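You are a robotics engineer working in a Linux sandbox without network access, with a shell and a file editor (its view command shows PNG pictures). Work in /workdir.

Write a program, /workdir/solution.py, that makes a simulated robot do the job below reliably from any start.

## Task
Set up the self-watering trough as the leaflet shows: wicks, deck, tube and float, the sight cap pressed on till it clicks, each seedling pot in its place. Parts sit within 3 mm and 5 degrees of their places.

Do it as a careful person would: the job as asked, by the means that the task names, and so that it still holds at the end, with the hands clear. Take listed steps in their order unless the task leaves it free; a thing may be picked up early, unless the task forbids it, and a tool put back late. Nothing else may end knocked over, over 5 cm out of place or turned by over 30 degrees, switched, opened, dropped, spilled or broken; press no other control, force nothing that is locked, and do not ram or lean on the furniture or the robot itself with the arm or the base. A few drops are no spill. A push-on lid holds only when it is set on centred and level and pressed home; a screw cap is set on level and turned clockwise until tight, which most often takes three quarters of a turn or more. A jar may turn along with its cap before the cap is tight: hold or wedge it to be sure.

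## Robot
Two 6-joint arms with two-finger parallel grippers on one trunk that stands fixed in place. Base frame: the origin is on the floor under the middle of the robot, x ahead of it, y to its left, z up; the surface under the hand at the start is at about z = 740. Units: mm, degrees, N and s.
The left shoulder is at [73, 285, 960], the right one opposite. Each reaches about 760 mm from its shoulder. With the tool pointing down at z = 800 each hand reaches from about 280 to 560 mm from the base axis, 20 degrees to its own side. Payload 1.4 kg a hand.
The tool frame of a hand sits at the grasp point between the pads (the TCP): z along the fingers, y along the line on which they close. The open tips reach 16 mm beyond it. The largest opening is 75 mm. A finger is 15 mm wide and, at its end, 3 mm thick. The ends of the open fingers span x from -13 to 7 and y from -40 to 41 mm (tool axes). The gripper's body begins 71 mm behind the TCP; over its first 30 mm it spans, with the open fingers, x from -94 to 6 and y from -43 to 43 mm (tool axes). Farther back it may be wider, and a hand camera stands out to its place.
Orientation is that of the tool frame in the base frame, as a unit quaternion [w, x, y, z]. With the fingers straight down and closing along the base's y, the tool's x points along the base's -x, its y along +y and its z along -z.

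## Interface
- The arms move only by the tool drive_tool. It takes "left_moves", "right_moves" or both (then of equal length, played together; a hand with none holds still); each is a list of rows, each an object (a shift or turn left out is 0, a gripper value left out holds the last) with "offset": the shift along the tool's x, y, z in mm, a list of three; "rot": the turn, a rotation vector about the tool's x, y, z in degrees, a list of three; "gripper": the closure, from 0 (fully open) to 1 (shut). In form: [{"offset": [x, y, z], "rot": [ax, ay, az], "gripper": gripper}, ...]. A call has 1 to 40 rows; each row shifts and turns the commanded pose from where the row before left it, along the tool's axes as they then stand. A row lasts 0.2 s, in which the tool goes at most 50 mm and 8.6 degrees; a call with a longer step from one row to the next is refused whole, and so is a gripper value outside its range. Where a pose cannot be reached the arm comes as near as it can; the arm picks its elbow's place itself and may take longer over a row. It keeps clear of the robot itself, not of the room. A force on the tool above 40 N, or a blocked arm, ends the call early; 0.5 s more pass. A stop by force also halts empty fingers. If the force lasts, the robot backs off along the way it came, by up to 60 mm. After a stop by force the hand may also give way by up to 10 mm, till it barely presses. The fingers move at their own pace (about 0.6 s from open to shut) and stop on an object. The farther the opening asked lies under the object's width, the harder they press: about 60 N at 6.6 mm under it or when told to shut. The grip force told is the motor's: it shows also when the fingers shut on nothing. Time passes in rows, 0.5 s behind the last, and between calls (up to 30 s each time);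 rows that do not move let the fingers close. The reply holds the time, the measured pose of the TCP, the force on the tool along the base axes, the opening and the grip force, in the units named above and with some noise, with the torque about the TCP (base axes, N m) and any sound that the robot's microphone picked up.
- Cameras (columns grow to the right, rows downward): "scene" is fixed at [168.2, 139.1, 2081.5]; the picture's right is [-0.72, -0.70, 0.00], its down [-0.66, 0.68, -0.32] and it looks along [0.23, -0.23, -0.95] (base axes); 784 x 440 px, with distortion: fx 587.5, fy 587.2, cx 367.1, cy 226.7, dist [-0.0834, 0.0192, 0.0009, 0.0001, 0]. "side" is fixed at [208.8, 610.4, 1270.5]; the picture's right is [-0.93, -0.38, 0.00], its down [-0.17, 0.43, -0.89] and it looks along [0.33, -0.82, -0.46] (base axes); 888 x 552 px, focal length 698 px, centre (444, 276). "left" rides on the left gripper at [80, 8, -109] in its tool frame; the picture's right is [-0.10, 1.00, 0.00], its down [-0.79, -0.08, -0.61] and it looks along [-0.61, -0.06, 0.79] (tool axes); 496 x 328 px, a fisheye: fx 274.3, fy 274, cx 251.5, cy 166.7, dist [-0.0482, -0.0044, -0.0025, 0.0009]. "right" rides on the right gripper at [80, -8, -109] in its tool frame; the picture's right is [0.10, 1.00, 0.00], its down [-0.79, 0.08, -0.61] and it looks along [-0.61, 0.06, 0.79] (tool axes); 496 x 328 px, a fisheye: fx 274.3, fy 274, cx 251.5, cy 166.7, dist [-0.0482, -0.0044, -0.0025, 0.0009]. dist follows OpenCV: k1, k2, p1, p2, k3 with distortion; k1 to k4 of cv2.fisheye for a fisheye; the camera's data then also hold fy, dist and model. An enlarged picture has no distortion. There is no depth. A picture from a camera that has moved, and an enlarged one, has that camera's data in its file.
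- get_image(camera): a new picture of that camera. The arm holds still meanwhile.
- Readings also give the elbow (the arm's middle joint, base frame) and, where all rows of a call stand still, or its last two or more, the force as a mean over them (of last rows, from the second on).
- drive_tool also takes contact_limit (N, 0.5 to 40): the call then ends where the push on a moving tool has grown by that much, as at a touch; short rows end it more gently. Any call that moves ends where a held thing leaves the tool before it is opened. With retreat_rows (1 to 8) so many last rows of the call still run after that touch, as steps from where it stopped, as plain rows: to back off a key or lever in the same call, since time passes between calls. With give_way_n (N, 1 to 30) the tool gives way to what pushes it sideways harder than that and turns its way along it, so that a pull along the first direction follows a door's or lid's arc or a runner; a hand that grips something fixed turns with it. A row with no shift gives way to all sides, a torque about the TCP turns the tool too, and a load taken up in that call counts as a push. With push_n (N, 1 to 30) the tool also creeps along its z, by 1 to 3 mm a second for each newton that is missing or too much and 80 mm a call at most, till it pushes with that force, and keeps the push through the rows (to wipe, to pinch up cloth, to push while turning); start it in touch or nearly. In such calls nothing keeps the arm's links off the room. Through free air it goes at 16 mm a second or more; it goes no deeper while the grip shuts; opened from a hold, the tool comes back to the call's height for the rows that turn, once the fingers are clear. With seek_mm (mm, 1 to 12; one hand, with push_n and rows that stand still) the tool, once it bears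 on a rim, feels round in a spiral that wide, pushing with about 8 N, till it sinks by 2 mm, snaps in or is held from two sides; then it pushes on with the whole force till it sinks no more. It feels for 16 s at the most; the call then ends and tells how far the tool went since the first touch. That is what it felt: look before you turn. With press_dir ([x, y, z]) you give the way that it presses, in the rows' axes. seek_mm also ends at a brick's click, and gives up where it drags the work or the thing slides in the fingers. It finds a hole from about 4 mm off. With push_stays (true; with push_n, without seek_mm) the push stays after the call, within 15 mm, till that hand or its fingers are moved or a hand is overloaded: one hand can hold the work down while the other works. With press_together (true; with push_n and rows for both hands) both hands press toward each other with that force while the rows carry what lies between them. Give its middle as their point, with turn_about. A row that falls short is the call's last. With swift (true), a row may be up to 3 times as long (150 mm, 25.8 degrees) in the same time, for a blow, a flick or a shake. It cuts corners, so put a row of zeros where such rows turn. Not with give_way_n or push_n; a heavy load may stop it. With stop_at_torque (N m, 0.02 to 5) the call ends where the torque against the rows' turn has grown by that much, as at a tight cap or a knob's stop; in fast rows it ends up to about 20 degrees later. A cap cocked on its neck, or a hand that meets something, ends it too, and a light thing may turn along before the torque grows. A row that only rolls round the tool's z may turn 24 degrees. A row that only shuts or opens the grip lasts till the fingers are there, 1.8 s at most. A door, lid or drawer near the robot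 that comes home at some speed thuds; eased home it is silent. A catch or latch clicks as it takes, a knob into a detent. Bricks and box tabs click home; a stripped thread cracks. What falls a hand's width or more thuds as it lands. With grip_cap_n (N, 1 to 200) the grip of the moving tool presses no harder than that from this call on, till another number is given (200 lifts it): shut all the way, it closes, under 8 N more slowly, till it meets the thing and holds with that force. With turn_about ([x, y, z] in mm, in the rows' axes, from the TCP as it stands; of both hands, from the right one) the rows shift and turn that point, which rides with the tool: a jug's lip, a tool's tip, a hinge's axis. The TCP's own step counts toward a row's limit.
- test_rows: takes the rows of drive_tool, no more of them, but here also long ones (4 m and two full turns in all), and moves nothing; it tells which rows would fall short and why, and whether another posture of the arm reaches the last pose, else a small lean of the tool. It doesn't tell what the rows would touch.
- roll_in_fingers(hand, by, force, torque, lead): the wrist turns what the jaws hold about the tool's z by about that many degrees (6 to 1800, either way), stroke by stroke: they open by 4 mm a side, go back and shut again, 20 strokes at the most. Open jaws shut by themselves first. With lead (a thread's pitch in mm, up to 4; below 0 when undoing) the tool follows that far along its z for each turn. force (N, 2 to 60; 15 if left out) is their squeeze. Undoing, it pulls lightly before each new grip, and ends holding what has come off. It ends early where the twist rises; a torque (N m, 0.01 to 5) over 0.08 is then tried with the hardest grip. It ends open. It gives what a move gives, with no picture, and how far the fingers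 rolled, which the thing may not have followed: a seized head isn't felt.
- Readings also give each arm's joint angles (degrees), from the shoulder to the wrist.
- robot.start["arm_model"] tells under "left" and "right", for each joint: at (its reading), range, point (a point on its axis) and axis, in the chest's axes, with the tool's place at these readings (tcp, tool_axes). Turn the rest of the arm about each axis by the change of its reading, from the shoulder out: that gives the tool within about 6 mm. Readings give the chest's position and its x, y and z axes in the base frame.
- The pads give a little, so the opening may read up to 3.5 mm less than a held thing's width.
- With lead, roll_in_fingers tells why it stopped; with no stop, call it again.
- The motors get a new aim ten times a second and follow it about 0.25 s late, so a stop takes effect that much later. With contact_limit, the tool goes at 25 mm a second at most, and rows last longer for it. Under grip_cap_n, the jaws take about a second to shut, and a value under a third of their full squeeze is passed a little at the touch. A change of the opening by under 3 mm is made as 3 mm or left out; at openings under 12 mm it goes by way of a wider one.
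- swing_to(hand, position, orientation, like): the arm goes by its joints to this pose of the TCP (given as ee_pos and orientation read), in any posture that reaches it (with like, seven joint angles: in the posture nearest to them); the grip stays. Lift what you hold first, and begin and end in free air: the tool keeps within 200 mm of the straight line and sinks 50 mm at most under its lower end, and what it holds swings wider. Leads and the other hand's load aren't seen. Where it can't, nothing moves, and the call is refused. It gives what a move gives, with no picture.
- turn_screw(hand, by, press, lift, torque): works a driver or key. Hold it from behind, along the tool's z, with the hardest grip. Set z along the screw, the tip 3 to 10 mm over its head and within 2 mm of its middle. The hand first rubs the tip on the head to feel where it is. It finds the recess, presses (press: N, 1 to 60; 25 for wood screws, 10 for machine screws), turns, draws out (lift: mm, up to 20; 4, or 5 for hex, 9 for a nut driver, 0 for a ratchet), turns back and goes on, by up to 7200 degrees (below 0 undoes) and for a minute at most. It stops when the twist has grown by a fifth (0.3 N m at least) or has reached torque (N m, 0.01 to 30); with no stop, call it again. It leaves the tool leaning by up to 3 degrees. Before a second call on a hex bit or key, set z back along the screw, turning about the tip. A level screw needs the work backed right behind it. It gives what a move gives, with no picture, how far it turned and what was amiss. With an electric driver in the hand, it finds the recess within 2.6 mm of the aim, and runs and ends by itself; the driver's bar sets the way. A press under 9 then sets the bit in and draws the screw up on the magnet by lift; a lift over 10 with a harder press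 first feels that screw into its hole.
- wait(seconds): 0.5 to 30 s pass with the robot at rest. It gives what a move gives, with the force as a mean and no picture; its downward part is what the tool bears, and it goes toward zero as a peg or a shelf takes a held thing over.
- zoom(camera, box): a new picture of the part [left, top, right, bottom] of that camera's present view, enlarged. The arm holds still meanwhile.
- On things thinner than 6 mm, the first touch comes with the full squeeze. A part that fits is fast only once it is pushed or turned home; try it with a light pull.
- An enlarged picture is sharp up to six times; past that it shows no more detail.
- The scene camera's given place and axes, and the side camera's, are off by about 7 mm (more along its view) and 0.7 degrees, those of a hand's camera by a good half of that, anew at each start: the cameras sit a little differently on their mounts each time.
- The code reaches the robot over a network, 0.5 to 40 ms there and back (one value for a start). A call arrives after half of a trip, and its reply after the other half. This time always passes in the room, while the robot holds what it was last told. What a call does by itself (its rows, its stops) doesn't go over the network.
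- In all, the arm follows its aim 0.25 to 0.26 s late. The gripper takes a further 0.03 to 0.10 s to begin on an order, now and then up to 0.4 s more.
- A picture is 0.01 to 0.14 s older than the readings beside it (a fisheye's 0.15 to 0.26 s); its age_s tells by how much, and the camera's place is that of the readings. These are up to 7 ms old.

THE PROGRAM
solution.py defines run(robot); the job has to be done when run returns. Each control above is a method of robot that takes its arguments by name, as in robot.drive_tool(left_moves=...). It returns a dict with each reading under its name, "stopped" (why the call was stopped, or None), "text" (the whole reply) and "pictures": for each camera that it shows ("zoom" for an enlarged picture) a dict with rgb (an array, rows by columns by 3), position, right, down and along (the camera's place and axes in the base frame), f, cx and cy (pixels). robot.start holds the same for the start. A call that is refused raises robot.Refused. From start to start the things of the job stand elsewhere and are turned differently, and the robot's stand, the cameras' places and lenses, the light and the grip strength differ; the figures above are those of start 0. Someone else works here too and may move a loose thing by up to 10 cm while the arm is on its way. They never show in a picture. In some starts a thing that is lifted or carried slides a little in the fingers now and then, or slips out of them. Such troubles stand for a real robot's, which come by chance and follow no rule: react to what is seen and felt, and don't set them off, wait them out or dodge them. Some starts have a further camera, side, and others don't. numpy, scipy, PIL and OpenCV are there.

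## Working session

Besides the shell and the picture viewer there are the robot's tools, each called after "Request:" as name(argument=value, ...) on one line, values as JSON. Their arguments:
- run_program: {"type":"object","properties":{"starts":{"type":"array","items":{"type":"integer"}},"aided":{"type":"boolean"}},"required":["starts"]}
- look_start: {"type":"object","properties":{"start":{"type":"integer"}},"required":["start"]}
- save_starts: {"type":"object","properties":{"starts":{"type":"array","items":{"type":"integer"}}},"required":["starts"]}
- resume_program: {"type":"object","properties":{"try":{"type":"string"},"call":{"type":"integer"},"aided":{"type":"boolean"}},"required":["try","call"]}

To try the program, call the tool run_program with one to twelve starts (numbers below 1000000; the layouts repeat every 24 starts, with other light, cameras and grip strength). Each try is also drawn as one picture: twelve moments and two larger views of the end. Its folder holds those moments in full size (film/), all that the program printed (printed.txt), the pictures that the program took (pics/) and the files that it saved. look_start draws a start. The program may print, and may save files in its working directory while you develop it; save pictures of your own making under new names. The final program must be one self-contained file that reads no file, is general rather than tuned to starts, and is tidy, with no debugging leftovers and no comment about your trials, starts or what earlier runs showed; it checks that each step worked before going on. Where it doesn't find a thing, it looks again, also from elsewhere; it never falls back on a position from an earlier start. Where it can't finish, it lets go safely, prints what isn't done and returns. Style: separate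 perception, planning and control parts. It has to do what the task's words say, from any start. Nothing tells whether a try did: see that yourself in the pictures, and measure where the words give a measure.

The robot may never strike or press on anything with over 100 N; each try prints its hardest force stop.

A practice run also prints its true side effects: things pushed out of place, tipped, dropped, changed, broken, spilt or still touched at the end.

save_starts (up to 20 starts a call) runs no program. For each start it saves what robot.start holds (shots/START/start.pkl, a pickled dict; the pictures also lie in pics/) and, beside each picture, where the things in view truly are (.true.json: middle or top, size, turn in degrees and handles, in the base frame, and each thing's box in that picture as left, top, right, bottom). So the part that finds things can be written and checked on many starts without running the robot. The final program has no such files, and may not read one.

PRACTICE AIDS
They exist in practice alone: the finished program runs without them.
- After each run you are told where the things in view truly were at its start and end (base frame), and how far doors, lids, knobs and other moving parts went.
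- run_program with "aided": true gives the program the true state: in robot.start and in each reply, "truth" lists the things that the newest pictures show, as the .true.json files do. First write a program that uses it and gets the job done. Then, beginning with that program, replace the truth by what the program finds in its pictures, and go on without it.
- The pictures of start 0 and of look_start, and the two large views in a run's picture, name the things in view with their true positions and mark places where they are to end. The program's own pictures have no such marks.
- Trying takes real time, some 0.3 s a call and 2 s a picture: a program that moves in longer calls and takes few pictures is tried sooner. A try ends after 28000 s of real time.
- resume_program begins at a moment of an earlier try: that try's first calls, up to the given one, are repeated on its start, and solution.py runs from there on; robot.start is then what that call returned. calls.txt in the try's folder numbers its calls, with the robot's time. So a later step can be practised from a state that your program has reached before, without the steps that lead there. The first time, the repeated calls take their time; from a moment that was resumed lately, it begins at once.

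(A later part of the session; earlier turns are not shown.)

```bash
cd /workdir && grep -n -B9 "!! Looking again: the wick" runs/025_start4/out.txt | grep -v "settle\|CHECKP" | cut -c1-160 | head -24;  grep -n -m1 -B32 "!! Looking again: the deck" runs/025_start4/out.txt | grep -v "settle\|CHECKP" | cut -c1-160; grep -n "^approach.*deck\|sits.*deck" runs/025_start4/out.txt | cut -c1-150
```

```text
31-  m- c22 wick/loose None
32-  m- c22 wick/loose None
34-  m8 c24 trough/loose True n124 found 0.86 score 0.58 sur 0 d [-0.86 -0.92 -0.3 ] lean 0.2 at [558. -84. 740.]
35-  m9 c24 deck/loose True n39 found 1.00 score 0.72 sur 1 d [-0.63  0.52  1.  ] lean 0.2 at [434. 199. 740.]
36-  m10 c24 parts block/loose True n26 found 1.00 score 0.56 sur 0 d [-0.06 -0.22  0.01] lean 0.0 at [377. -65. 740.]
37-  m11 c24 sight cap/loose True n48 found 0.96 score 0.68 sur 3 d [0.16 0.28 0.59] lean 0.8 at [ 470. -135.  756.]
38-  m- c24 wick/loose None
39-  m- c24 wick/loose None
40:!! Looking again: the wick isn't where it was
--
58-  m- c33 wick/loose None
59-  m- c33 wick/loose None
61-  m16 c35 trough/loose True n113 found 0.93 score 0.60 sur 0 d [1.18 0.38 0.96] lean 0.1 at [559. -85. 740.]
62-  m- c35 deck/loose None
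63-  m17 c35 parts block/loose True n27 found 1.00 score 0.56 sur 0 d [-0.04  0.76 -0.  ] lean 0.0 at [378. -65. 740.]
64-  m18 c35 sight cap/loose True n49 found 0.98 score 0.68 sur 3 d [0.55 0.55 0.52] lean 1.0 at [ 471. -134.  756.]
65-  m- c35 wick/loose None
66-  m- c35 wick/loose None
67:!! Looking again: the wick isn't where it was
--
85-  m- c44 wick/loose None
86-  m- c44 wick/loose None
88-  m23 c46 trough/loose True n126 found 0.84 score 0.59 sur 0 d [-0.46 -0.27  0.04] lean 0.0 at [560. -85. 740.]
89-  m24 c46 deck/loose True n35 found 1.00 score 0.73 sur 0 d [-0.3  -0.18  0.3 ] lean 0.1 at [435. 199. 740.]
253-  m73 c159 deck/loose True n221 found 0.96 score 0.67 sur 1 d [-0.25 -1.18 -0.14] lean 0.1 at [416. 207. 740.]
256-   take c162 -> None gap 11.5 slip [ 0.    0.36  0.48 -0.02 -0.    0.  ]
259-insert [c163 356s] az 2 tilt 39 at [542. -74. 836.] drop 0 gap 11.5
260-  m74 c164 deck/held True n223 found 0.99 score 0.72 sur 17 d [-1.04  0.03 -4.27] lean 0.3 at [548. -73. 809.]
261-  m75 c165 trough/loose True n44 found 1.00 score 0.70 sur 3 d [1.67 0.81 2.59] lean 0.6 at [549. -71. 741.]
263-  m76 c169 trough/loose True n35 found 0.83 score 0.59 sur 6 d [2.   0.51 4.36] lean 0.4 at [549. -71. 741.]
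264-  m77 c169 deck/held True n223 found 0.96 score 0.72 sur 0 d [ 0.01  0.04 -0.11] lean 0.0 at [547. -71. 802.]
265-   look_in c169 -> None rel [-2.05 -0.16 11.75] off 2.58 lean 0.4
267-  m78 c171 trough/loose True n72 found 0.90 score 0.71 sur 0 d [0.15 0.16 0.47] lean 0.1 at [549. -71. 741.]
268-  m79 c171 deck/held True n223 found 0.96 score 0.71 sur 0 d [ 0.01  0.04 -0.01] lean 0.0 at [549. -71. 807.]
269-   look_in c171 -> None rel [ 0.04 -0.16 16.87] off 0.39 lean 0.3
270-   lower c172 -> True to 6 w0 rel [-0.7   0.1   7.32] off 0.86 lean 0.1 F [ 0.3 -0.8  0. ]
271-   lower c173 -> True to 0 w0 rel [-0.85  0.4  -0.03] off 1.13 lean 0.1 F [-0.6 -0.9  0.3]
272-release [c173 367s] F [-0.6 -0.9  0.3]
274-  m80 c177 trough/loose True n126 found 0.66 score 0.49 sur 11 d [-0.45  0.69 -6.08] lean 0.5 at [549. -71. 741.]
275-  m81 c177 deck/seated True n187 found 0.84 score 0.58 sur 157 d [ 2.45 -0.41  8.27] lean 0.3 at [552. -72. 799.]
276-   sits c177 -> False deck rel [ 2.43 -0.43  8.08] off 3.53 lean 0.3
278-  m82 c179 trough/loose True n101 found 0.93 score 0.66 sur 31 d [-1.36 -7.06 -6.19] lean 0.7 at [548. -77. 741.]
279-  m83 c179 deck/seated True n123 found 0.78 score 0.44 sur 105 d [ 2.79 -0.62  6.06] lean 1.2 at [550. -77. 796.]
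280-   sits c179 -> False deck rel [ 2.86 -2.04  5.07] off 3.85 lean 1.1
282-  m84 c181 trough/loose True n144 found 0.58 score 0.43 sur 5 d [ 2.05  1.79 -2.06] lean 0.3 at [549. -73. 740.]
283-  m85 c181 deck/seated True n143 found 0.91 score 0.64 sur 120 d [ 2.24 -1.93  6.93] lean 0.1 at [552. -75. 797.]
284-   sits c181 -> False deck rel [ 2.12 -1.91  6.83] off 3.38 lean 0.1
285:!! Looking again: the deck doesn't sit right
246:approach [c151 338s] deck left az -96 tilt 40 at [420. 214. 764.] -> az 2 tilt 40 at [541. -73. 814.] seat
276:   sits c177 -> False deck rel [ 2.43 -0.43  8.08] off 3.53 lean 0.3
280:   sits c179 -> False deck rel [ 2.86 -2.04  5.07] off 3.85 lean 1.1
284:   sits c181 -> False deck rel [ 2.12 -1.91  6.83] off 3.38 lean 0.1
294:approach [c188 402s] deck right az 2 tilt 22 at [549. -71. 817.] -> az 3 tilt 22 at [546. -73. 816.] seat
327:   sits c212 -> False deck rel [4.68 2.57 6.52] off 5.70 lean 0.4
331:   sits c214 -> False deck rel [ 5.19 -3.82  4.35] off 6.48 lean 0.4
335:   sits c216 -> False deck rel [ 4.15 -2.81  5.51] off 5.39 lean 0.5
345:approach [c223 474s] deck right az 2 tilt 22 at [552. -71. 818.] -> az 3 tilt 22 at [550. -69. 815.] seat
378:   sits c254 -> False deck rel [4.75 2.2  6.28] off 5.73 lean 0.4
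382:   sits c256 -> False deck rel [2.99 2.08 6.08] off 4.37 lean 0.5
386:   sits c258 -> False deck rel [ 3.1  -2.77  7.08] off 4.65 lean 0.7
396:approach [c265 556s] deck right az 3 tilt 21 at [554. -72. 817.] -> az 3 tilt 22 at [550. -71. 814.] seat
437:   sits c297 -> False deck rel [ 7.16 -0.89  2.02] off 7.50 lean 0.3
441:   sits c299 -> False deck rel [ 5.15 -3.34  4.22] off 6.22 lean 0.3
445:   sits c301 -> False deck rel [ 4.25 -2.37  5.63] off 5.34 lean 0.6
455:approach [c308 642s] deck right az 2 tilt 22 at [553. -70. 819.] -> az 3 tilt 22 at [550. -68. 814.] seat
488:   sits c336 -> True deck rel [ 0.02 -1.07  1.14] off 1.20 lean 0.1
```

```bash
cd /workdir && ls && wc -l src/*.py && ls runs | tail -20
```

```text
cache
dev
pics
runs
shots
solution.py
src
start0
v
   310 src/a_geometry.py
   234 src/b_parts.py
   195 src/c_edges.py
   149 src/d_belief.py
   388 src/e_survey.py
   106 src/e_teyes.py
   329 src/f_plan.py
   163 src/h_hand.py
   314 src/i_handle.py
   142 src/j_job.py
  2330 total
018_start3
018_start5
018_start6
019_start3
020_start3
021_start3
022_start3
023_start3
024_start1
024_start10
024_start11
024_start2
024_start4
024_start7
024_start8
024_start9
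025_start1
025_start12
025_start13
025_start4
```

```bash
cd /workdir && cat src/a_geometry.py src/b_parts.py
```

```text
"""Sets up the self-watering trough: wicks, deck, tube, float, sight cap and seedling pots.

Units are mm, N and s; angles are in degrees where they are named, in radians inside twists.
The file has five parts: geometry and part models, perception, planning, control, and the job.
"""
import functools
import itertools
import re

import cv2
import numpy as np
from scipy import ndimage
from scipy.spatial import ConvexHull
from scipy.spatial.transform import Rotation

# ======================================================================================
# Geometry
# ======================================================================================

UP = np.array([0.0, 0.0, 1.0])
DEG = np.pi / 180


def unit(v):
    v = np.asarray(v, float)
    return v / np.maximum(np.linalg.norm(v, axis=-1, keepdims=True), 1e-12)


def rot(v):
    """Rotation matrix of a rotation vector (radians)."""
    return cv2.Rodrigues(np.asarray(v, float))[0]


def about(axis, angle):
    """Rotation matrices about the x (0), y (1) or z (2) axis for an array of angles."""
    angle = np.asarray(angle, float) * DEG
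    i, j = (axis + 1) % 3, (axis + 2) % 3
    R = np.zeros(angle.shape + (3, 3))
    R[..., axis, axis] = 1
    R[..., i, i] = R[..., j, j] = np.cos(angle)
    R[..., j, i], R[..., i, j] = np.sin(angle), -np.sin(angle)
    return R


def rotvec(R):
    return Rotation.from_matrix(R).as_rotvec()


def frame(R=None, t=(0, 0, 0)):
    """A pose, or an array of poses, as 4 x 4 matrices."""
    R, t = np.eye(3) if R is None else R, np.asarray(t, float)
    T = np.zeros(np.broadcast_shapes(R.shape[:-2], t.shape[:-1]) + (4, 4))
    T[..., :3, :3], T[..., :3, 3], T[..., 3, 3] = R, t, 1
    return T


def inv(T):
    return frame(T[:3, :3].T, -T[:3, :3].T @ T[:3, 3])


def apply(T, X):
    return np.asarray(X, float) @ T[:3, :3].T + T[:3, 3]


def shifted(T, d):
    """The pose T moved by d along the axes that it is given in."""
    return frame(T[..., :3, :3], T[..., :3, 3] + d)


def twisted(T, d):
    """The pose T shifted by d[:3] and turned by d[3:], both along its own axes."""
    return T @ frame(rot(d[3:]), d[:3])


def twist_between(A, B):
    D = inv(A) @ B
    return np.r_[D[:3, 3], rotvec(D[:3, :3])]


def adjoint(T):
    """Takes a twist along the axes of T to the axes of the frame that T is given in."""
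    R = T[:3, :3]
    return np.block([[R, np.cross(T[:3, 3], R.T).T], [np.zeros((3, 3)), R]])


def variances(shift, turn):
    """Covariance of a twist from its standard deviations in mm and degrees."""
    return np.diag(np.r_[np.broadcast_to(shift, 3), np.broadcast_to(turn, 3) * DEG] ** 2)


def level_variances(T, shift, turn):
    """The same for deviations along the base's axes, as a twist of the pose T."""
    R = np.kron(np.eye(2), T[:3, :3].T)
    return R @ variances(shift, turn) @ R.T


def blend(A, B, s):
    return twisted(A, s * twist_between(A, B))


def flat_pose(x, y, z, yaw=0.0):
    return frame(about(2, yaw), (x, y, z))


def heading(v):
    return np.arctan2(v[1], v[0]) / DEG


def direction(angle):
    return np.array([np.cos(angle * DEG), np.sin(angle * DEG), 0.0])


def wrap(angle):
    return (angle + 180) % 360 - 180


def angle_between(a, b):
    return np.arccos(np.clip(unit(a) @ unit(b), -1, 1)) / DEG


def turn_onto(a, b):
    """The smallest rotation that takes direction a to direction b."""
    return rot(unit(np.cross(a, b)) * angle_between(a, b) * DEG)


def tool_rotation(azimuth, tilt):
    """Fingers down and closing level; the hand's camera faces `azimuth`, the tips lean that way by `tilt`."""
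    return about(2, azimuth) @ about(1, -np.asarray(tilt)) @ np.diag([-1.0, 1.0, -1.0])


def hull(points):
    """Planes (outward normal, offset) of the convex hull of the points."""
    return np.unique(np.round(ConvexHull(points).equations, 5), axis=0)


def box(xs, ys, zs):
    return hull(list(itertools.product(xs, ys, zs)))


def ring_points(r, z, x=0.0, n=20):
    a = np.arange(n) * 2 * np.pi / n
    return np.c_[x + r * np.cos(a), r * np.sin(a), np.full(n, z)]


def drum(r0, z0, r1, z1, x=0.0):
    return hull(np.vstack([ring_points(r0, z0, x), ring_points(r1, z1, x)]))


def ray_span(planes, start, step, grow):
    """Where the rays start + s * step enter and leave a convex solid that is grown by `grow`."""
    gap = grow - (start @ planes[:, :3].T + planes[:, 3])
    rate = step @ planes[:, :3].T
    rate = np.where(np.abs(rate) < 1e-9, 1e-9, rate)
    s = gap / rate
    return np.where(rate < 0, s, -np.inf).max(1), np.where(rate > 0, s, np.inf).min(1)


class Arm:
    """Kinematics of one arm. Joint angles turn the same way for both arms here."""

    SHOULDER, UPPER, FORE, WRIST = (20, 0, 0), (0, 0, 264), (245, 0, 60), (0, 0, -74)
    TOOL = np.array([44.0, 0.0, 166.3])
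    FLIP = np.diag([-1.0, 1.0, -1.0])
    STIFFNESS = np.array([80e3, 80e3, 80e3, 10e3, 10e3, 10e3]) * DEG      # N mm for a degree

    def __init__(self, model, chest):
        self.base = np.array([*model["point"][0][:2], model["point"][1][2]]) + chest
        self.sign = np.sign(model["axis"][0][2])
        self.limits = self.read_limits = np.sort([self.angles(end) for end in np.array(model["range"]).T], axis=0)

    def angles(self, reading):
        q = np.asarray(reading, float)[[0, 1, 3, 4, 5, 6]] - (0, 0, 0, 0, 90, 0)
        return q * (self.sign, 1, 1, 1, self.sign, self.sign)

    def chain(self, q):
        """The tool's pose, and a point and the axis of each joint."""
        turn = about(2, q[..., 0])
        pitch = turn @ about(1, q[..., 1] + q[..., 2] + q[..., 3] - 180)
        shoulder = self.base + turn @ self.SHOULDER
        elbow = shoulder + turn @ about(1, q[..., 1]) @ self.UPPER
        bend = elbow + turn @ about(1, q[..., 1] + q[..., 2] - 90) @ self.FORE
        wrist = bend + pitch @ self.WRIST
        R = pitch @ about(0, -q[..., 4]) @ about(2, -q[..., 5]) @ self.FLIP
        points = [np.broadcast_to(self.base, wrist.shape), shoulder, elbow, bend, wrist, wrist]
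        axes = [turn[..., 2], turn[..., 1], turn[..., 1], turn[..., 1], -pitch[..., 0], R[..., 2]]
        return frame(R, wrist + R @ self.TOOL), np.stack(points, -2), np.stack(axes, -2)

    def pose(self, q):
        return self.chain(np.asarray(q, float))[0]

    def jacobian(self, q):
        """The tool's twist, along its own axes, for a degree of each joint."""
        T, points, axes = self.chain(q)
        return np.vstack([T[:3, :3].T @ np.cross(axes, T[:3, 3] - points).T, T[:3, :3].T @ axes.T]) * DEG

    def solve(self, T):
        """Joint angles for tool poses, and how many degrees they keep from the limits (below 0: out of reach)."""
        R = T[..., :3, :3]
        wrist = T[..., :3, 3] - R @ self.TOOL - self.base
        q1 = np.arctan2(wrist[..., 1], wrist[..., 0]) / DEG
        M = about(2, -q1) @ R @ self.FLIP
        pitch = np.arctan2(M[..., 0, 2], M[..., 2, 2]) / DEG
        q5 = np.arcsin(np.clip(M[..., 1, 2], -1, 1)) / DEG
        q6 = -np.arctan2(M[..., 1, 0], M[..., 1, 1]) / DEG
        link = about(1, pitch) @ self.WRIST
        r = np.hypot(wrist[..., 0], wrist[..., 1]) - self.SHOULDER[0] - link[..., 0]
        z = wrist[..., 2] - link[..., 2]
        upper, fore, span = self.UPPER[2], np.linalg.norm(self.FORE), np.hypot(r, z)
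        bent = np.arccos(np.clip((span ** 2 - upper ** 2 - fore ** 2) / (2 * upper * fore), -1, 1))
        q2 = (np.arctan2(r, z) - np.arctan2(fore * np.sin(bent), upper + fore * np.cos(bent))) / DEG
        q3 = (bent + np.arctan2(self.FORE[2], self.FORE[0])) / DEG
        q = np.stack([q1, q2, q3, pitch + 180 - q2 - q3, q5, q6], -1)
        slack = np.minimum(q - self.limits[0], self.limits[1] - q).min(-1)
        return q, np.minimum(slack, (upper + fore - span - 3) / 2)


class Shape:
    """A rigid thing: convex solids with holes, and the edges by which it is seen.

    An edge's cue is a weighting of log red, green and blue that is higher on the edge's
    `inside`; a cue of zeros stands for a change of any kind. An edge with a `facing`
    counts only for cameras on that side of it.
    """

    def __init__(self):
        self.solids = []
        self.cones = []
        self.edges = np.zeros((0, 15))
        self.centre, self.radius = np.zeros(3), 0.0

    def solid(self, planes, *holes):
        self.solids.append((planes, holes))
        return self

    def bound(self, centre, radius):
        self.centre, self.radius = np.array(centre, float), radius
        return self

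    def _add(self, points, *rest):
        parts = [np.broadcast_to(np.asarray(a, float), points.shape) for a in (points, *rest)]
        self.edges = np.vstack([self.edges, np.hstack(parts)])

    def line(self, a, b, inside, cue, step=6.0, facing=(0, 0, 0)):
        a, b = np.array(a, float), np.array(b, float)
        n = max(2, int(round(np.linalg.norm(b - a) / step)))
        self._add(a + np.outer((np.arange(n) + 0.5) / n, b - a), unit(b - a), inside, cue, facing)

    def rectangle(self, hx, hy, z, inside, cue, step=6.0, facing=(0, 0)):
        """A level rectangle; `inside` and `facing` are given as (outward, upward)."""
        for out, half, spacing in (((0, hy, 0), (hx, 0, 0), step), ((hx, 0, 0), (0, hy, 0), step / 2)):
            for middle in (np.array(out), -np.array(out)):
                sides = [unit(middle) * v[0] + UP * v[1] for v in (inside, facing)]
                self.line(middle - half + UP * z, middle + half + UP * z, sides[0], cue, spacing, sides[1])

    def circle(self, r, z, inside, cue, x=0.0, n=24, facing=(0, 0)):
        """A level circle; `inside` and `facing` are given as (outward, upward)."""
        out = ring_points(1.0, 0.0, n=n)
        self._add(out * r + (x, 0, z), np.cross(UP, out), out * inside[0] + UP * inside[1], cue,
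                  out * facing[0] + UP * facing[1])

    def turned(self, profile, cue, *holes):
        """A body of revolution with the (radius, height) corners given from below, seen by its outline."""
        corners = np.array([(0, profile[0][1]), *profile, (0, profile[-1][1])], float)
        runs = unit(np.diff(corners, axis=0))
        normals = runs[:, ::-1] * (1, -1)
        for (r0, z0), (r1, z1) in zip(profile, profile[1:]):
            if z1 > z0:
                self.solid(drum(r0, z0, r1, z1), *holes)
                self.cones.append((r0, z0, r1, z1, np.array(cue, float), int(np.clip((z1 - z0) / 2, 1, 14))))
        for (r, z), below, above, run in zip(profile, normals, normals[1:], runs[1:]):
            if below @ run < 0:
                for away in (below, above):
                    self.circle(r, z, -below - above, cue, n=int(np.clip(3 * r, 24, 48)), facing=-away)
        return self

    def edges_from(self, eye):
        """Edge samples as rows (point, tangent, inside, cue) for a camera at `eye`."""
        rows = [self.edges[((eye - self.edges[:, :3]) * self.edges[:, 12:]).sum(1) >= 0, :12]]
        for r0, z0, r1, z1, cue, n in self.cones:
            slope = (r1 - r0) / (z1 - z0)
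            c = (r0 + slope * (eye[2] - z0)) / max(np.hypot(eye[0], eye[1]), 1e-6)
            if abs(c) >= 0.98:
                continue
            s = (np.arange(n)[:, None] + 0.5) / n
            for side in (1, -1):
                out = direction(heading(eye) + side * np.arccos(c) / DEG)
                points = out * (r0 + s * (r1 - r0)) + UP * (z0 + s * (z1 - z0))
                rows.append(np.hstack([points, np.tile(np.r_[unit(out * slope + UP), -out, cue], (n, 1))]))
        return np.vstack(rows)

    def hides(self, points, eye, grow):
        """Which of the points the shape hides from the eye (both in the shape's frame)."""
        step = eye - points
        s = np.clip(((self.centre - points) * step).sum(1) / (step * step).sum(1), 0, 1)
        near = np.linalg.norm(points + s[:, None] * step - self.centre, axis=1) < self.radius + max(grow, 0)
        hidden = np.zeros(len(points), bool)
        for planes, holes in self.solids:
            k = np.flatnonzero(near & ~hidden)
            if not len(k):
                break
            a, b = ray_span(planes, points[k], step[k], grow)
            a, b = np.maximum(a, 0), np.minimum(b, 1)
            hit = a < b
            for hole in holes:
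                c, d = ray_span(hole, points[k], step[k], -grow)
                hit &= (c > a) | (d < b)
            hidden[k] = hit
        return hidden


# ======================================================================================
# Models of the parts and of the hand
# ======================================================================================

TABLE = 740.0
ANY = np.zeros(3)
LIGHT = np.ones(3) / 3
RED = np.array([1.0, -0.7, -0.3])
WOOD = np.array([0.6, 0.2, -0.8])
POT_CUES = {"pink": (1.0, -1.3, 0.3), "yellow": (0.4, 0.4, -0.8), "blue": (-0.9, 0.0, 0.9)}

WICK_SEATS = (-98.0, -40.0, 40.0)        # along the trough, whose +x end takes the tube
TUBE_SEAT = 98.0
POT_SEATS = {"pink": -98.0, "yellow": -40.0, "blue": 40.0}      # as the leaflet shows them
FLOOR, SOCKET_TOP, LEDGE, RIM = 8.4, 18.4, 50.0, 62.0
PLATE = 4.0                              # the deck's thickness
CAP_DEPTH = 8.0                          # how far the cap goes onto the tube
LEAFLET_DEPTH, LEAFLET_TOP = 134.0, 265.0
FINGER = [(16, -5, 2.6), (1.5, -18, 5.3), (-12, -30, 7.6), (-37.5, -57, 18.3), (-57, -92, 26)]    # z, back edge, thickness


def trough_shape():
    s = Shape().bound((0, 0, 31), 145)
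    s.solid(box((-134, 134), (-39, 39), (1, LEDGE - 0.5)), box((-127.1, 127.1), (-32.1, 32.1), (FLOOR - 0.1, 80)))
    flare = [(i * x, j * y, z) for i in (1, -1) for j in (1, -1) for x, y, z in ((128, 33, 40), (134.9, 39.9, 72))]
    s.solid(box((-134, 134), (-39, 39), (LEDGE - 0.5, RIM - 0.7)), hull(flare))
    s.rectangle(133.8, 38.8, RIM - 0.8, (-1, -1), ANY, facing=(-1, 0))
    s.rectangle(132.3, 37.3, RIM - 0.3, (1, 0), LIGHT, facing=(1, -0.25))
    s.rectangle(127.05, 32.1, LEDGE - 0.4, (1, 0), LIGHT, 9, facing=(-1, 0))
    s.rectangle(129.95, 35.1, LEDGE + 0.1, (-1, 0), LIGHT, 9, facing=(-1, 0))
    s.rectangle(126.6, 31.85, FLOOR, (-1, 0), LIGHT, 9, facing=(-1, 0))
    for i, j in itertools.product((1, -1), repeat=2):
        for away in ((-i, 0, 0), (0, -j, 0)):
            s.line((134.2 * i, 39.1 * j, 6), (134.2 * i, 39.1 * j, 58), (-i, -j, 0), ANY, facing=away)
    for x, inner in [(x, 8.95) for x in WICK_SEATS] + [(TUBE_SEAT, 13.85)]:
        s.solid(drum(inner + 2.3, FLOOR, inner + 2.3, SOCKET_TOP, x), drum(inner + 0.2, 0, inner + 0.2, 30, x))
        s.circle(inner, SOCKET_TOP, (1, 0), LIGHT, x, 16, facing=(-1, 0.1))
        s.circle(inner + 2.45, SOCKET_TOP, (-1, 0), LIGHT, x, 16, facing=(1, 0))
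    return s


def deck_shape():
    holes = [(x, 21.25) for x in WICK_SEATS] + [(TUBE_SEAT, 12.85)]
    s = Shape().bound((0, 0, 10), 136)
    s.solid(box((-129, 129), (-34, 34), (0, PLATE)), *[drum(r + 0.2, -8, r + 0.2, 12, x) for x, r in holes])
    s.solid(box((-6, 6), (-16, 16), (0, 29)))
    s.rectangle(129, 34.05, PLATE, (-1, 0), LIGHT, 8)
    for x, r in holes:
        s.circle(r, PLATE, (1, 0), LIGHT, x, 32)
    return s


def block_shape():
    s = Shape().bound((0, 0, 8), 120).solid(box((-115, 115), (-22, 22), (0, 17)))
    s.rectangle(115, 22, 17, (-1, 0), WOOD, facing=(-1, 0))
    s.rectangle(115, 22, 0, (-1, 1), WOOD, facing=(1, 0))
    return s


def leaflet_shape():
    """The leaning card, from the middle of its lower edge on; x runs along that edge."""
    corners = [(-210, 0, 1), (210, 0, 1), (210, LEAFLET_DEPTH, LEAFLET_TOP), (-210, LEAFLET_DEPTH, LEAFLET_TOP)]
    s = Shape().bound((0, 67, 132), 260).solid(hull(corners + [(x, y + 2, z - 1) for x, y, z in corners]))
    for a, b, inside, step in ((0, 1, (0, 1, 0), 7), (1, 2, (-1, 0, 0), 12), (3, 0, (1, 0, 0), 12)):
        s.line(corners[a], corners[b], inside, ANY, step)
    return s


def wick_shape():
    return Shape().bound((0, 0, 18), 20).turned([(5.4, 0), (7, 2.8), (7, 33.2), (5.4, 36)], RED)


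def tube_shape():
    s = Shape().bound((0, 0, 35), 38).turned([(12, 0), (12, 70)], ANY, drum(9.1, -8, 9.1, 78))
    for z, face in ((0, -1), (70, 1)):
        s.circle(8.85, z, (1, 0), LIGHT, n=32, facing=(0, face))
    s.circle(12, 70, (-1, 0), ANY, n=32, facing=(1, 0))
    return s


def float_shape():
    s = Shape().bound((0, 0, 44), 46).turned([(6.1, 0), (8.05, 3.2), (8.05, 20.2), (2.86, 23.3)], ANY)
    s.circle(8.05, 20.2, (-1, 1), LIGHT, n=32, facing=(1, 0))
    return s.turned([(2.86, 23.3), (2.86, 62.5), (4.3, 62.5), (6.44, 65.25), (6.44, 85.25), (4.3, 88)], RED)


def cap_shape(line):
    """The collar and the two rings on the glass, which look `line` mm wide."""
    s = Shape().bound((0, 0, 25), 30).turned([(15.1, 0), (15.1, 11.0)], ANY, drum(12, -8, 12, 20))
    s.circle(12.3, 0, (1, 0), LIGHT, n=32, facing=(0, -1))
    for z, side in itertools.product((25.4, 41.4), (1, -1)):
        s.circle(13.35, z + side * line / 2, (0, side), LIGHT, n=32, facing=(1, 0))
    if line > 2:
        s.cones.append((13.25, 14, 13.25, 48, ANY, 10))
    return s


def pot_shape(colour):
    s = Shape().bound((0, 0, 25), 36).turned([(17.2, 0), (19.7, 30), (25, 30), (25, 50.1)], POT_CUES[colour])
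    s.circle(25, 50.1, (-1, 0), LIGHT, n=32, facing=(1, 0))
    s.circle(22.93, 50.1, (1, 0), LIGHT, n=32, facing=(-1, 0))
    return s


def finger_outline(gap):
    """The fingers' dark outline as the hand's camera sees it, in the tool frame."""
    lines = [((5.84, 2.9, 14.5), (5.78, 6.86, -7.5), (0, -1, 0), 0), ((6.12, 9.34, -16.5), (6.06, 18.24, -37.5), (0, -1, 0), 0),
             ((6.5, 0.3, 14.0), (6.5, 1.5, 14.0), (-1, 0, -1), 0), ((-17.9, 0.12, 1.5), (-44.1, 1.9, -27.5), (0, 1, 0), 30),
             ((-5.4, 0.12, 15.0), (-11.8, 0.12, 8.5), (0, 1, 0), 30), ((3.5, 0.12, 15.6), (-3.5, 0.12, 15.6), (0, 1, 0), 60)]
    s = Shape()
    for side, (a, b, inside, least_gap) in itertools.product((1, -1), lines):
        if gap > least_gap:
            ends = (np.array([a, b]) + (0, gap / 2, 0)) * (1, side, 1)
            s.line(*ends, np.array(inside) * (1, side, 1), -LIGHT, min(2.0, np.linalg.norm(ends[1] - ends[0]) / 4))
    return s


def finger_points(gap, side):
    """Corners of one finger's convex pieces in the tool frame."""
    pieces = [[(x, y, z) for z, back, thick in part for x in (6.3, back) for y in (0, thick)]
              for part in (FINGER[:3], FINGER[2:])]
    return [(np.array(piece, float) + (0, gap / 2, 0)) * (1, side, 1) for piece in pieces]


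@functools.lru_cache(None)
def hand_shape(gap):
    s = Shape().bound((-40, 0, -60), 150)
    for side in (1, -1):
        for piece in finger_points(gap, side):
            s.solid(hull(piece))
    return s.solid(box((-94, 8), (-46, 46), (-101, -56)))


def hand_balls(gap):
    """Balls (x, y, z, radius) in the tool frame that outline the fingers, the body and the camera."""
    z, back, thick = np.array(FINGER).T
    balls = []
    for level in (16, 11, 6, 1, -5, -11, -17, -23, -30, -37, -44, -51, -57):
        x0, y1 = np.interp(-level, -z, back), np.interp(-level, -z, thick)
        across = np.linspace(x0, 6.3, int(np.ceil((6.3 - x0) / 12)) + 1)
        corners = [(x, y1) for x in across] + [(x0, 0), (6.3, 0)]
        balls += [(x, side * (gap / 2 + y), level, max(0, -level - 20) / 12) for x, y in corners for side in (1, -1)]
    balls += [(x, y, -76, 17) for x in (-82, -56, -30, -4) for y in (-32, 0, 32)]
    balls += [(x, 0, -117, 12) for x in (5, 25, 45, 62)] + [(85, -7, -116, 21), (85, 7, -116, 21)]
    return np.array(balls + [(-44, 0, -110, 34), (-44, 0, -160, 36)], float)


class Grasp:
    """A way to hold a part: the tool's pose in the part's frame and the width between the pads."""

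    PAD = np.array([0.0, 0.0, 10.0])      # the middle of the pads' bearing part, in the tool frame

    def __init__(self, R, height, width, penalty):
        self.pose, self.width, self.penalty = frame(R, height * UP - R @ self.PAD), width, penalty


def side_grasps(height, width, tilts, best=20, penalty=0.0, azimuths=(0,)):
    return [Grasp(tool_rotation(azimuth, tilt), height, width, penalty + ((abs(tilt) - best) / 25) ** 2)
            for azimuth in azimuths for tilt in tilts]


def end_grasps(length, penalty):
    """For a part that lies: a pad on each of its ends."""
    return [Grasp(about(0, turn), length / 2, length, penalty) for turn in (90, -90)]


class Kind:
    """What the program knows of a sort of part.

    `steps` are the (radius, top) of a round part, which may spin freely about its axis;
    `slabs` are the (x, y, half length, half width, top) of the others.
    """

    def __init__(self, name, shape, grasps=(), steps=(), slabs=(), squeeze=15, reversible=False, two_ended=False, far_shape=None):
        self.name, self.shape, self.grasps, self.squeeze = name, shape, grasps, squeeze
        self.steps, self.slabs = steps, slabs
        self.reversible, self.two_ended = reversible, two_ended      # either end will do; the ends look nearly alike
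        self.round, self.far_shape, self.screen, self.evidence = bool(steps), far_shape or shape, shape, 0.4
        self.height = max(row[-1] for row in steps or slabs)
        self.radius = max(r for r, _ in steps) if steps else max(np.hypot(abs(x) + a, abs(y) + b) for x, y, a, b, _ in slabs)

    def turned_round(self, T):
        """The pose T with the part's ends changed over, by half a turn about the upright through its middle."""
        middle = frame(None, apply(T, UP * self.height / 2))
        return middle @ frame(about(2, 180)) @ inv(middle) @ T

    def prisms(self, T):
        """Upright prisms (x, y, yaw, half length, half width, rounding, top) that enclose the part at pose T."""
        rows = [(*apply(T, (x, y, 0))[:2], heading(T[:3, 0]), a, b, 0, T[2, 3] + top) for x, y, a, b, top in self.slabs]
        lean = np.hypot(*T[:2, 2])
        for r, top in self.steps:
            ends = apply(T, [(0, 0, 0), (0, 0, top)])
            half = max(top * lean / 2 - 0.6 * r * lean, 0)
            rows.append((*ends.mean(0)[:2], heading(T[:3, 2]), half, 0, r, ends[:, 2].max() + r * lean))
        return rows

    def corners(self):
        """Points whose hull encloses the part."""
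        if self.round:
            return np.vstack([ring_points(r, z, n=12) for r, top in self.steps for z in (0, top)])
        return np.array([(x + i * a, y + j * b, z) for x, y, a, b, top in self.slabs
                         for i in (1, -1) for j in (1, -1) for z in (0, top)], float)

    def balls(self):
        """Balls that outline the part in its own frame."""
        if self.round:
            r, top = self.steps[0]
            return np.array([(0, 0, z, r) for z in np.linspace(r, max(top - r, r), 5)], float)
        _, _, a, b, _ = self.slabs[0]
        return np.array([(x, y, 3, 3) for x in np.linspace(3 - a, a - 3, 19) for y in np.linspace(3 - b, b - 3, 5)])


UPRIGHT = (0, 8, 15, 22, 29, 35, 40, 45, 50, 55)
WALLS = [(0, 0, 135, 40, SOCKET_TOP)] + [
    wall for s in (1, -1) for wall in ((0, 38 * s, 135, 2, RIM), (133 * s, 0, 2, 40, RIM),
                                       (0, 36 * s, 135, 4, LEDGE), (131 * s, 0, 4, 40, LEDGE))]
TROUGH = Kind("trough", trough_shape(), slabs=WALLS, two_ended=True)
LEAFLET = Kind("leaflet", leaflet_shape(), slabs=[(0, 67, 210, 67, 0), (0, LEAFLET_DEPTH, 210, 0, LEAFLET_TOP)])
BLOCK = Kind("parts block", block_shape(), slabs=[(0, 0, 115, 22, 17)])
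WICK = Kind("wick", wick_shape(), side_grasps(22, 14, UPRIGHT) + side_grasps(28, 14, UPRIGHT, penalty=0.7)
            + side_grasps(31, 14, UPRIGHT[4:], penalty=3),
            steps=[(7, 36)], reversible=True)
DECK = Kind("deck", deck_shape(), side_grasps(16, 12, UPRIGHT, azimuths=(90, -90))
            + side_grasps(17, 32, (-15, 0, 10, 20, 30, 40), 10, 1.5, (0, 180)),
            slabs=[(0, 0, 129, 34, PLATE), (0, 0, 6, 16, 29)], squeeze=40, two_ended=True)
TUBE = Kind("tube", tube_shape(), side_grasps(58, 24, UPRIGHT), steps=[(12, 70)], squeeze=25, reversible=True)
FLOAT = Kind("float", float_shape(), side_grasps(76, 13, UPRIGHT), steps=[(8, 88)])
CAP = Kind("sight cap", cap_shape(0.74), side_grasps(28, 26.5, UPRIGHT + (60, 65, 70), 35) + end_grasps(50, 2)
           + side_grasps(38, 26.5, (45, 50, 55), 35, 0.5) + side_grasps(28, 26.5, (90, 105, 120, 130, 140, -45, -60, -75, -90, -105, -120), 90, 0.5),
           steps=[(15, 50)], squeeze=35, two_ended=True, far_shape=cap_shape(3.4))
POTS = {colour: Kind(colour + " pot", pot_shape(colour), side_grasps(43, 50, UPRIGHT), steps=[(25, 50), (20, 94)], squeeze=20)
        for colour in POT_SEATS}
```

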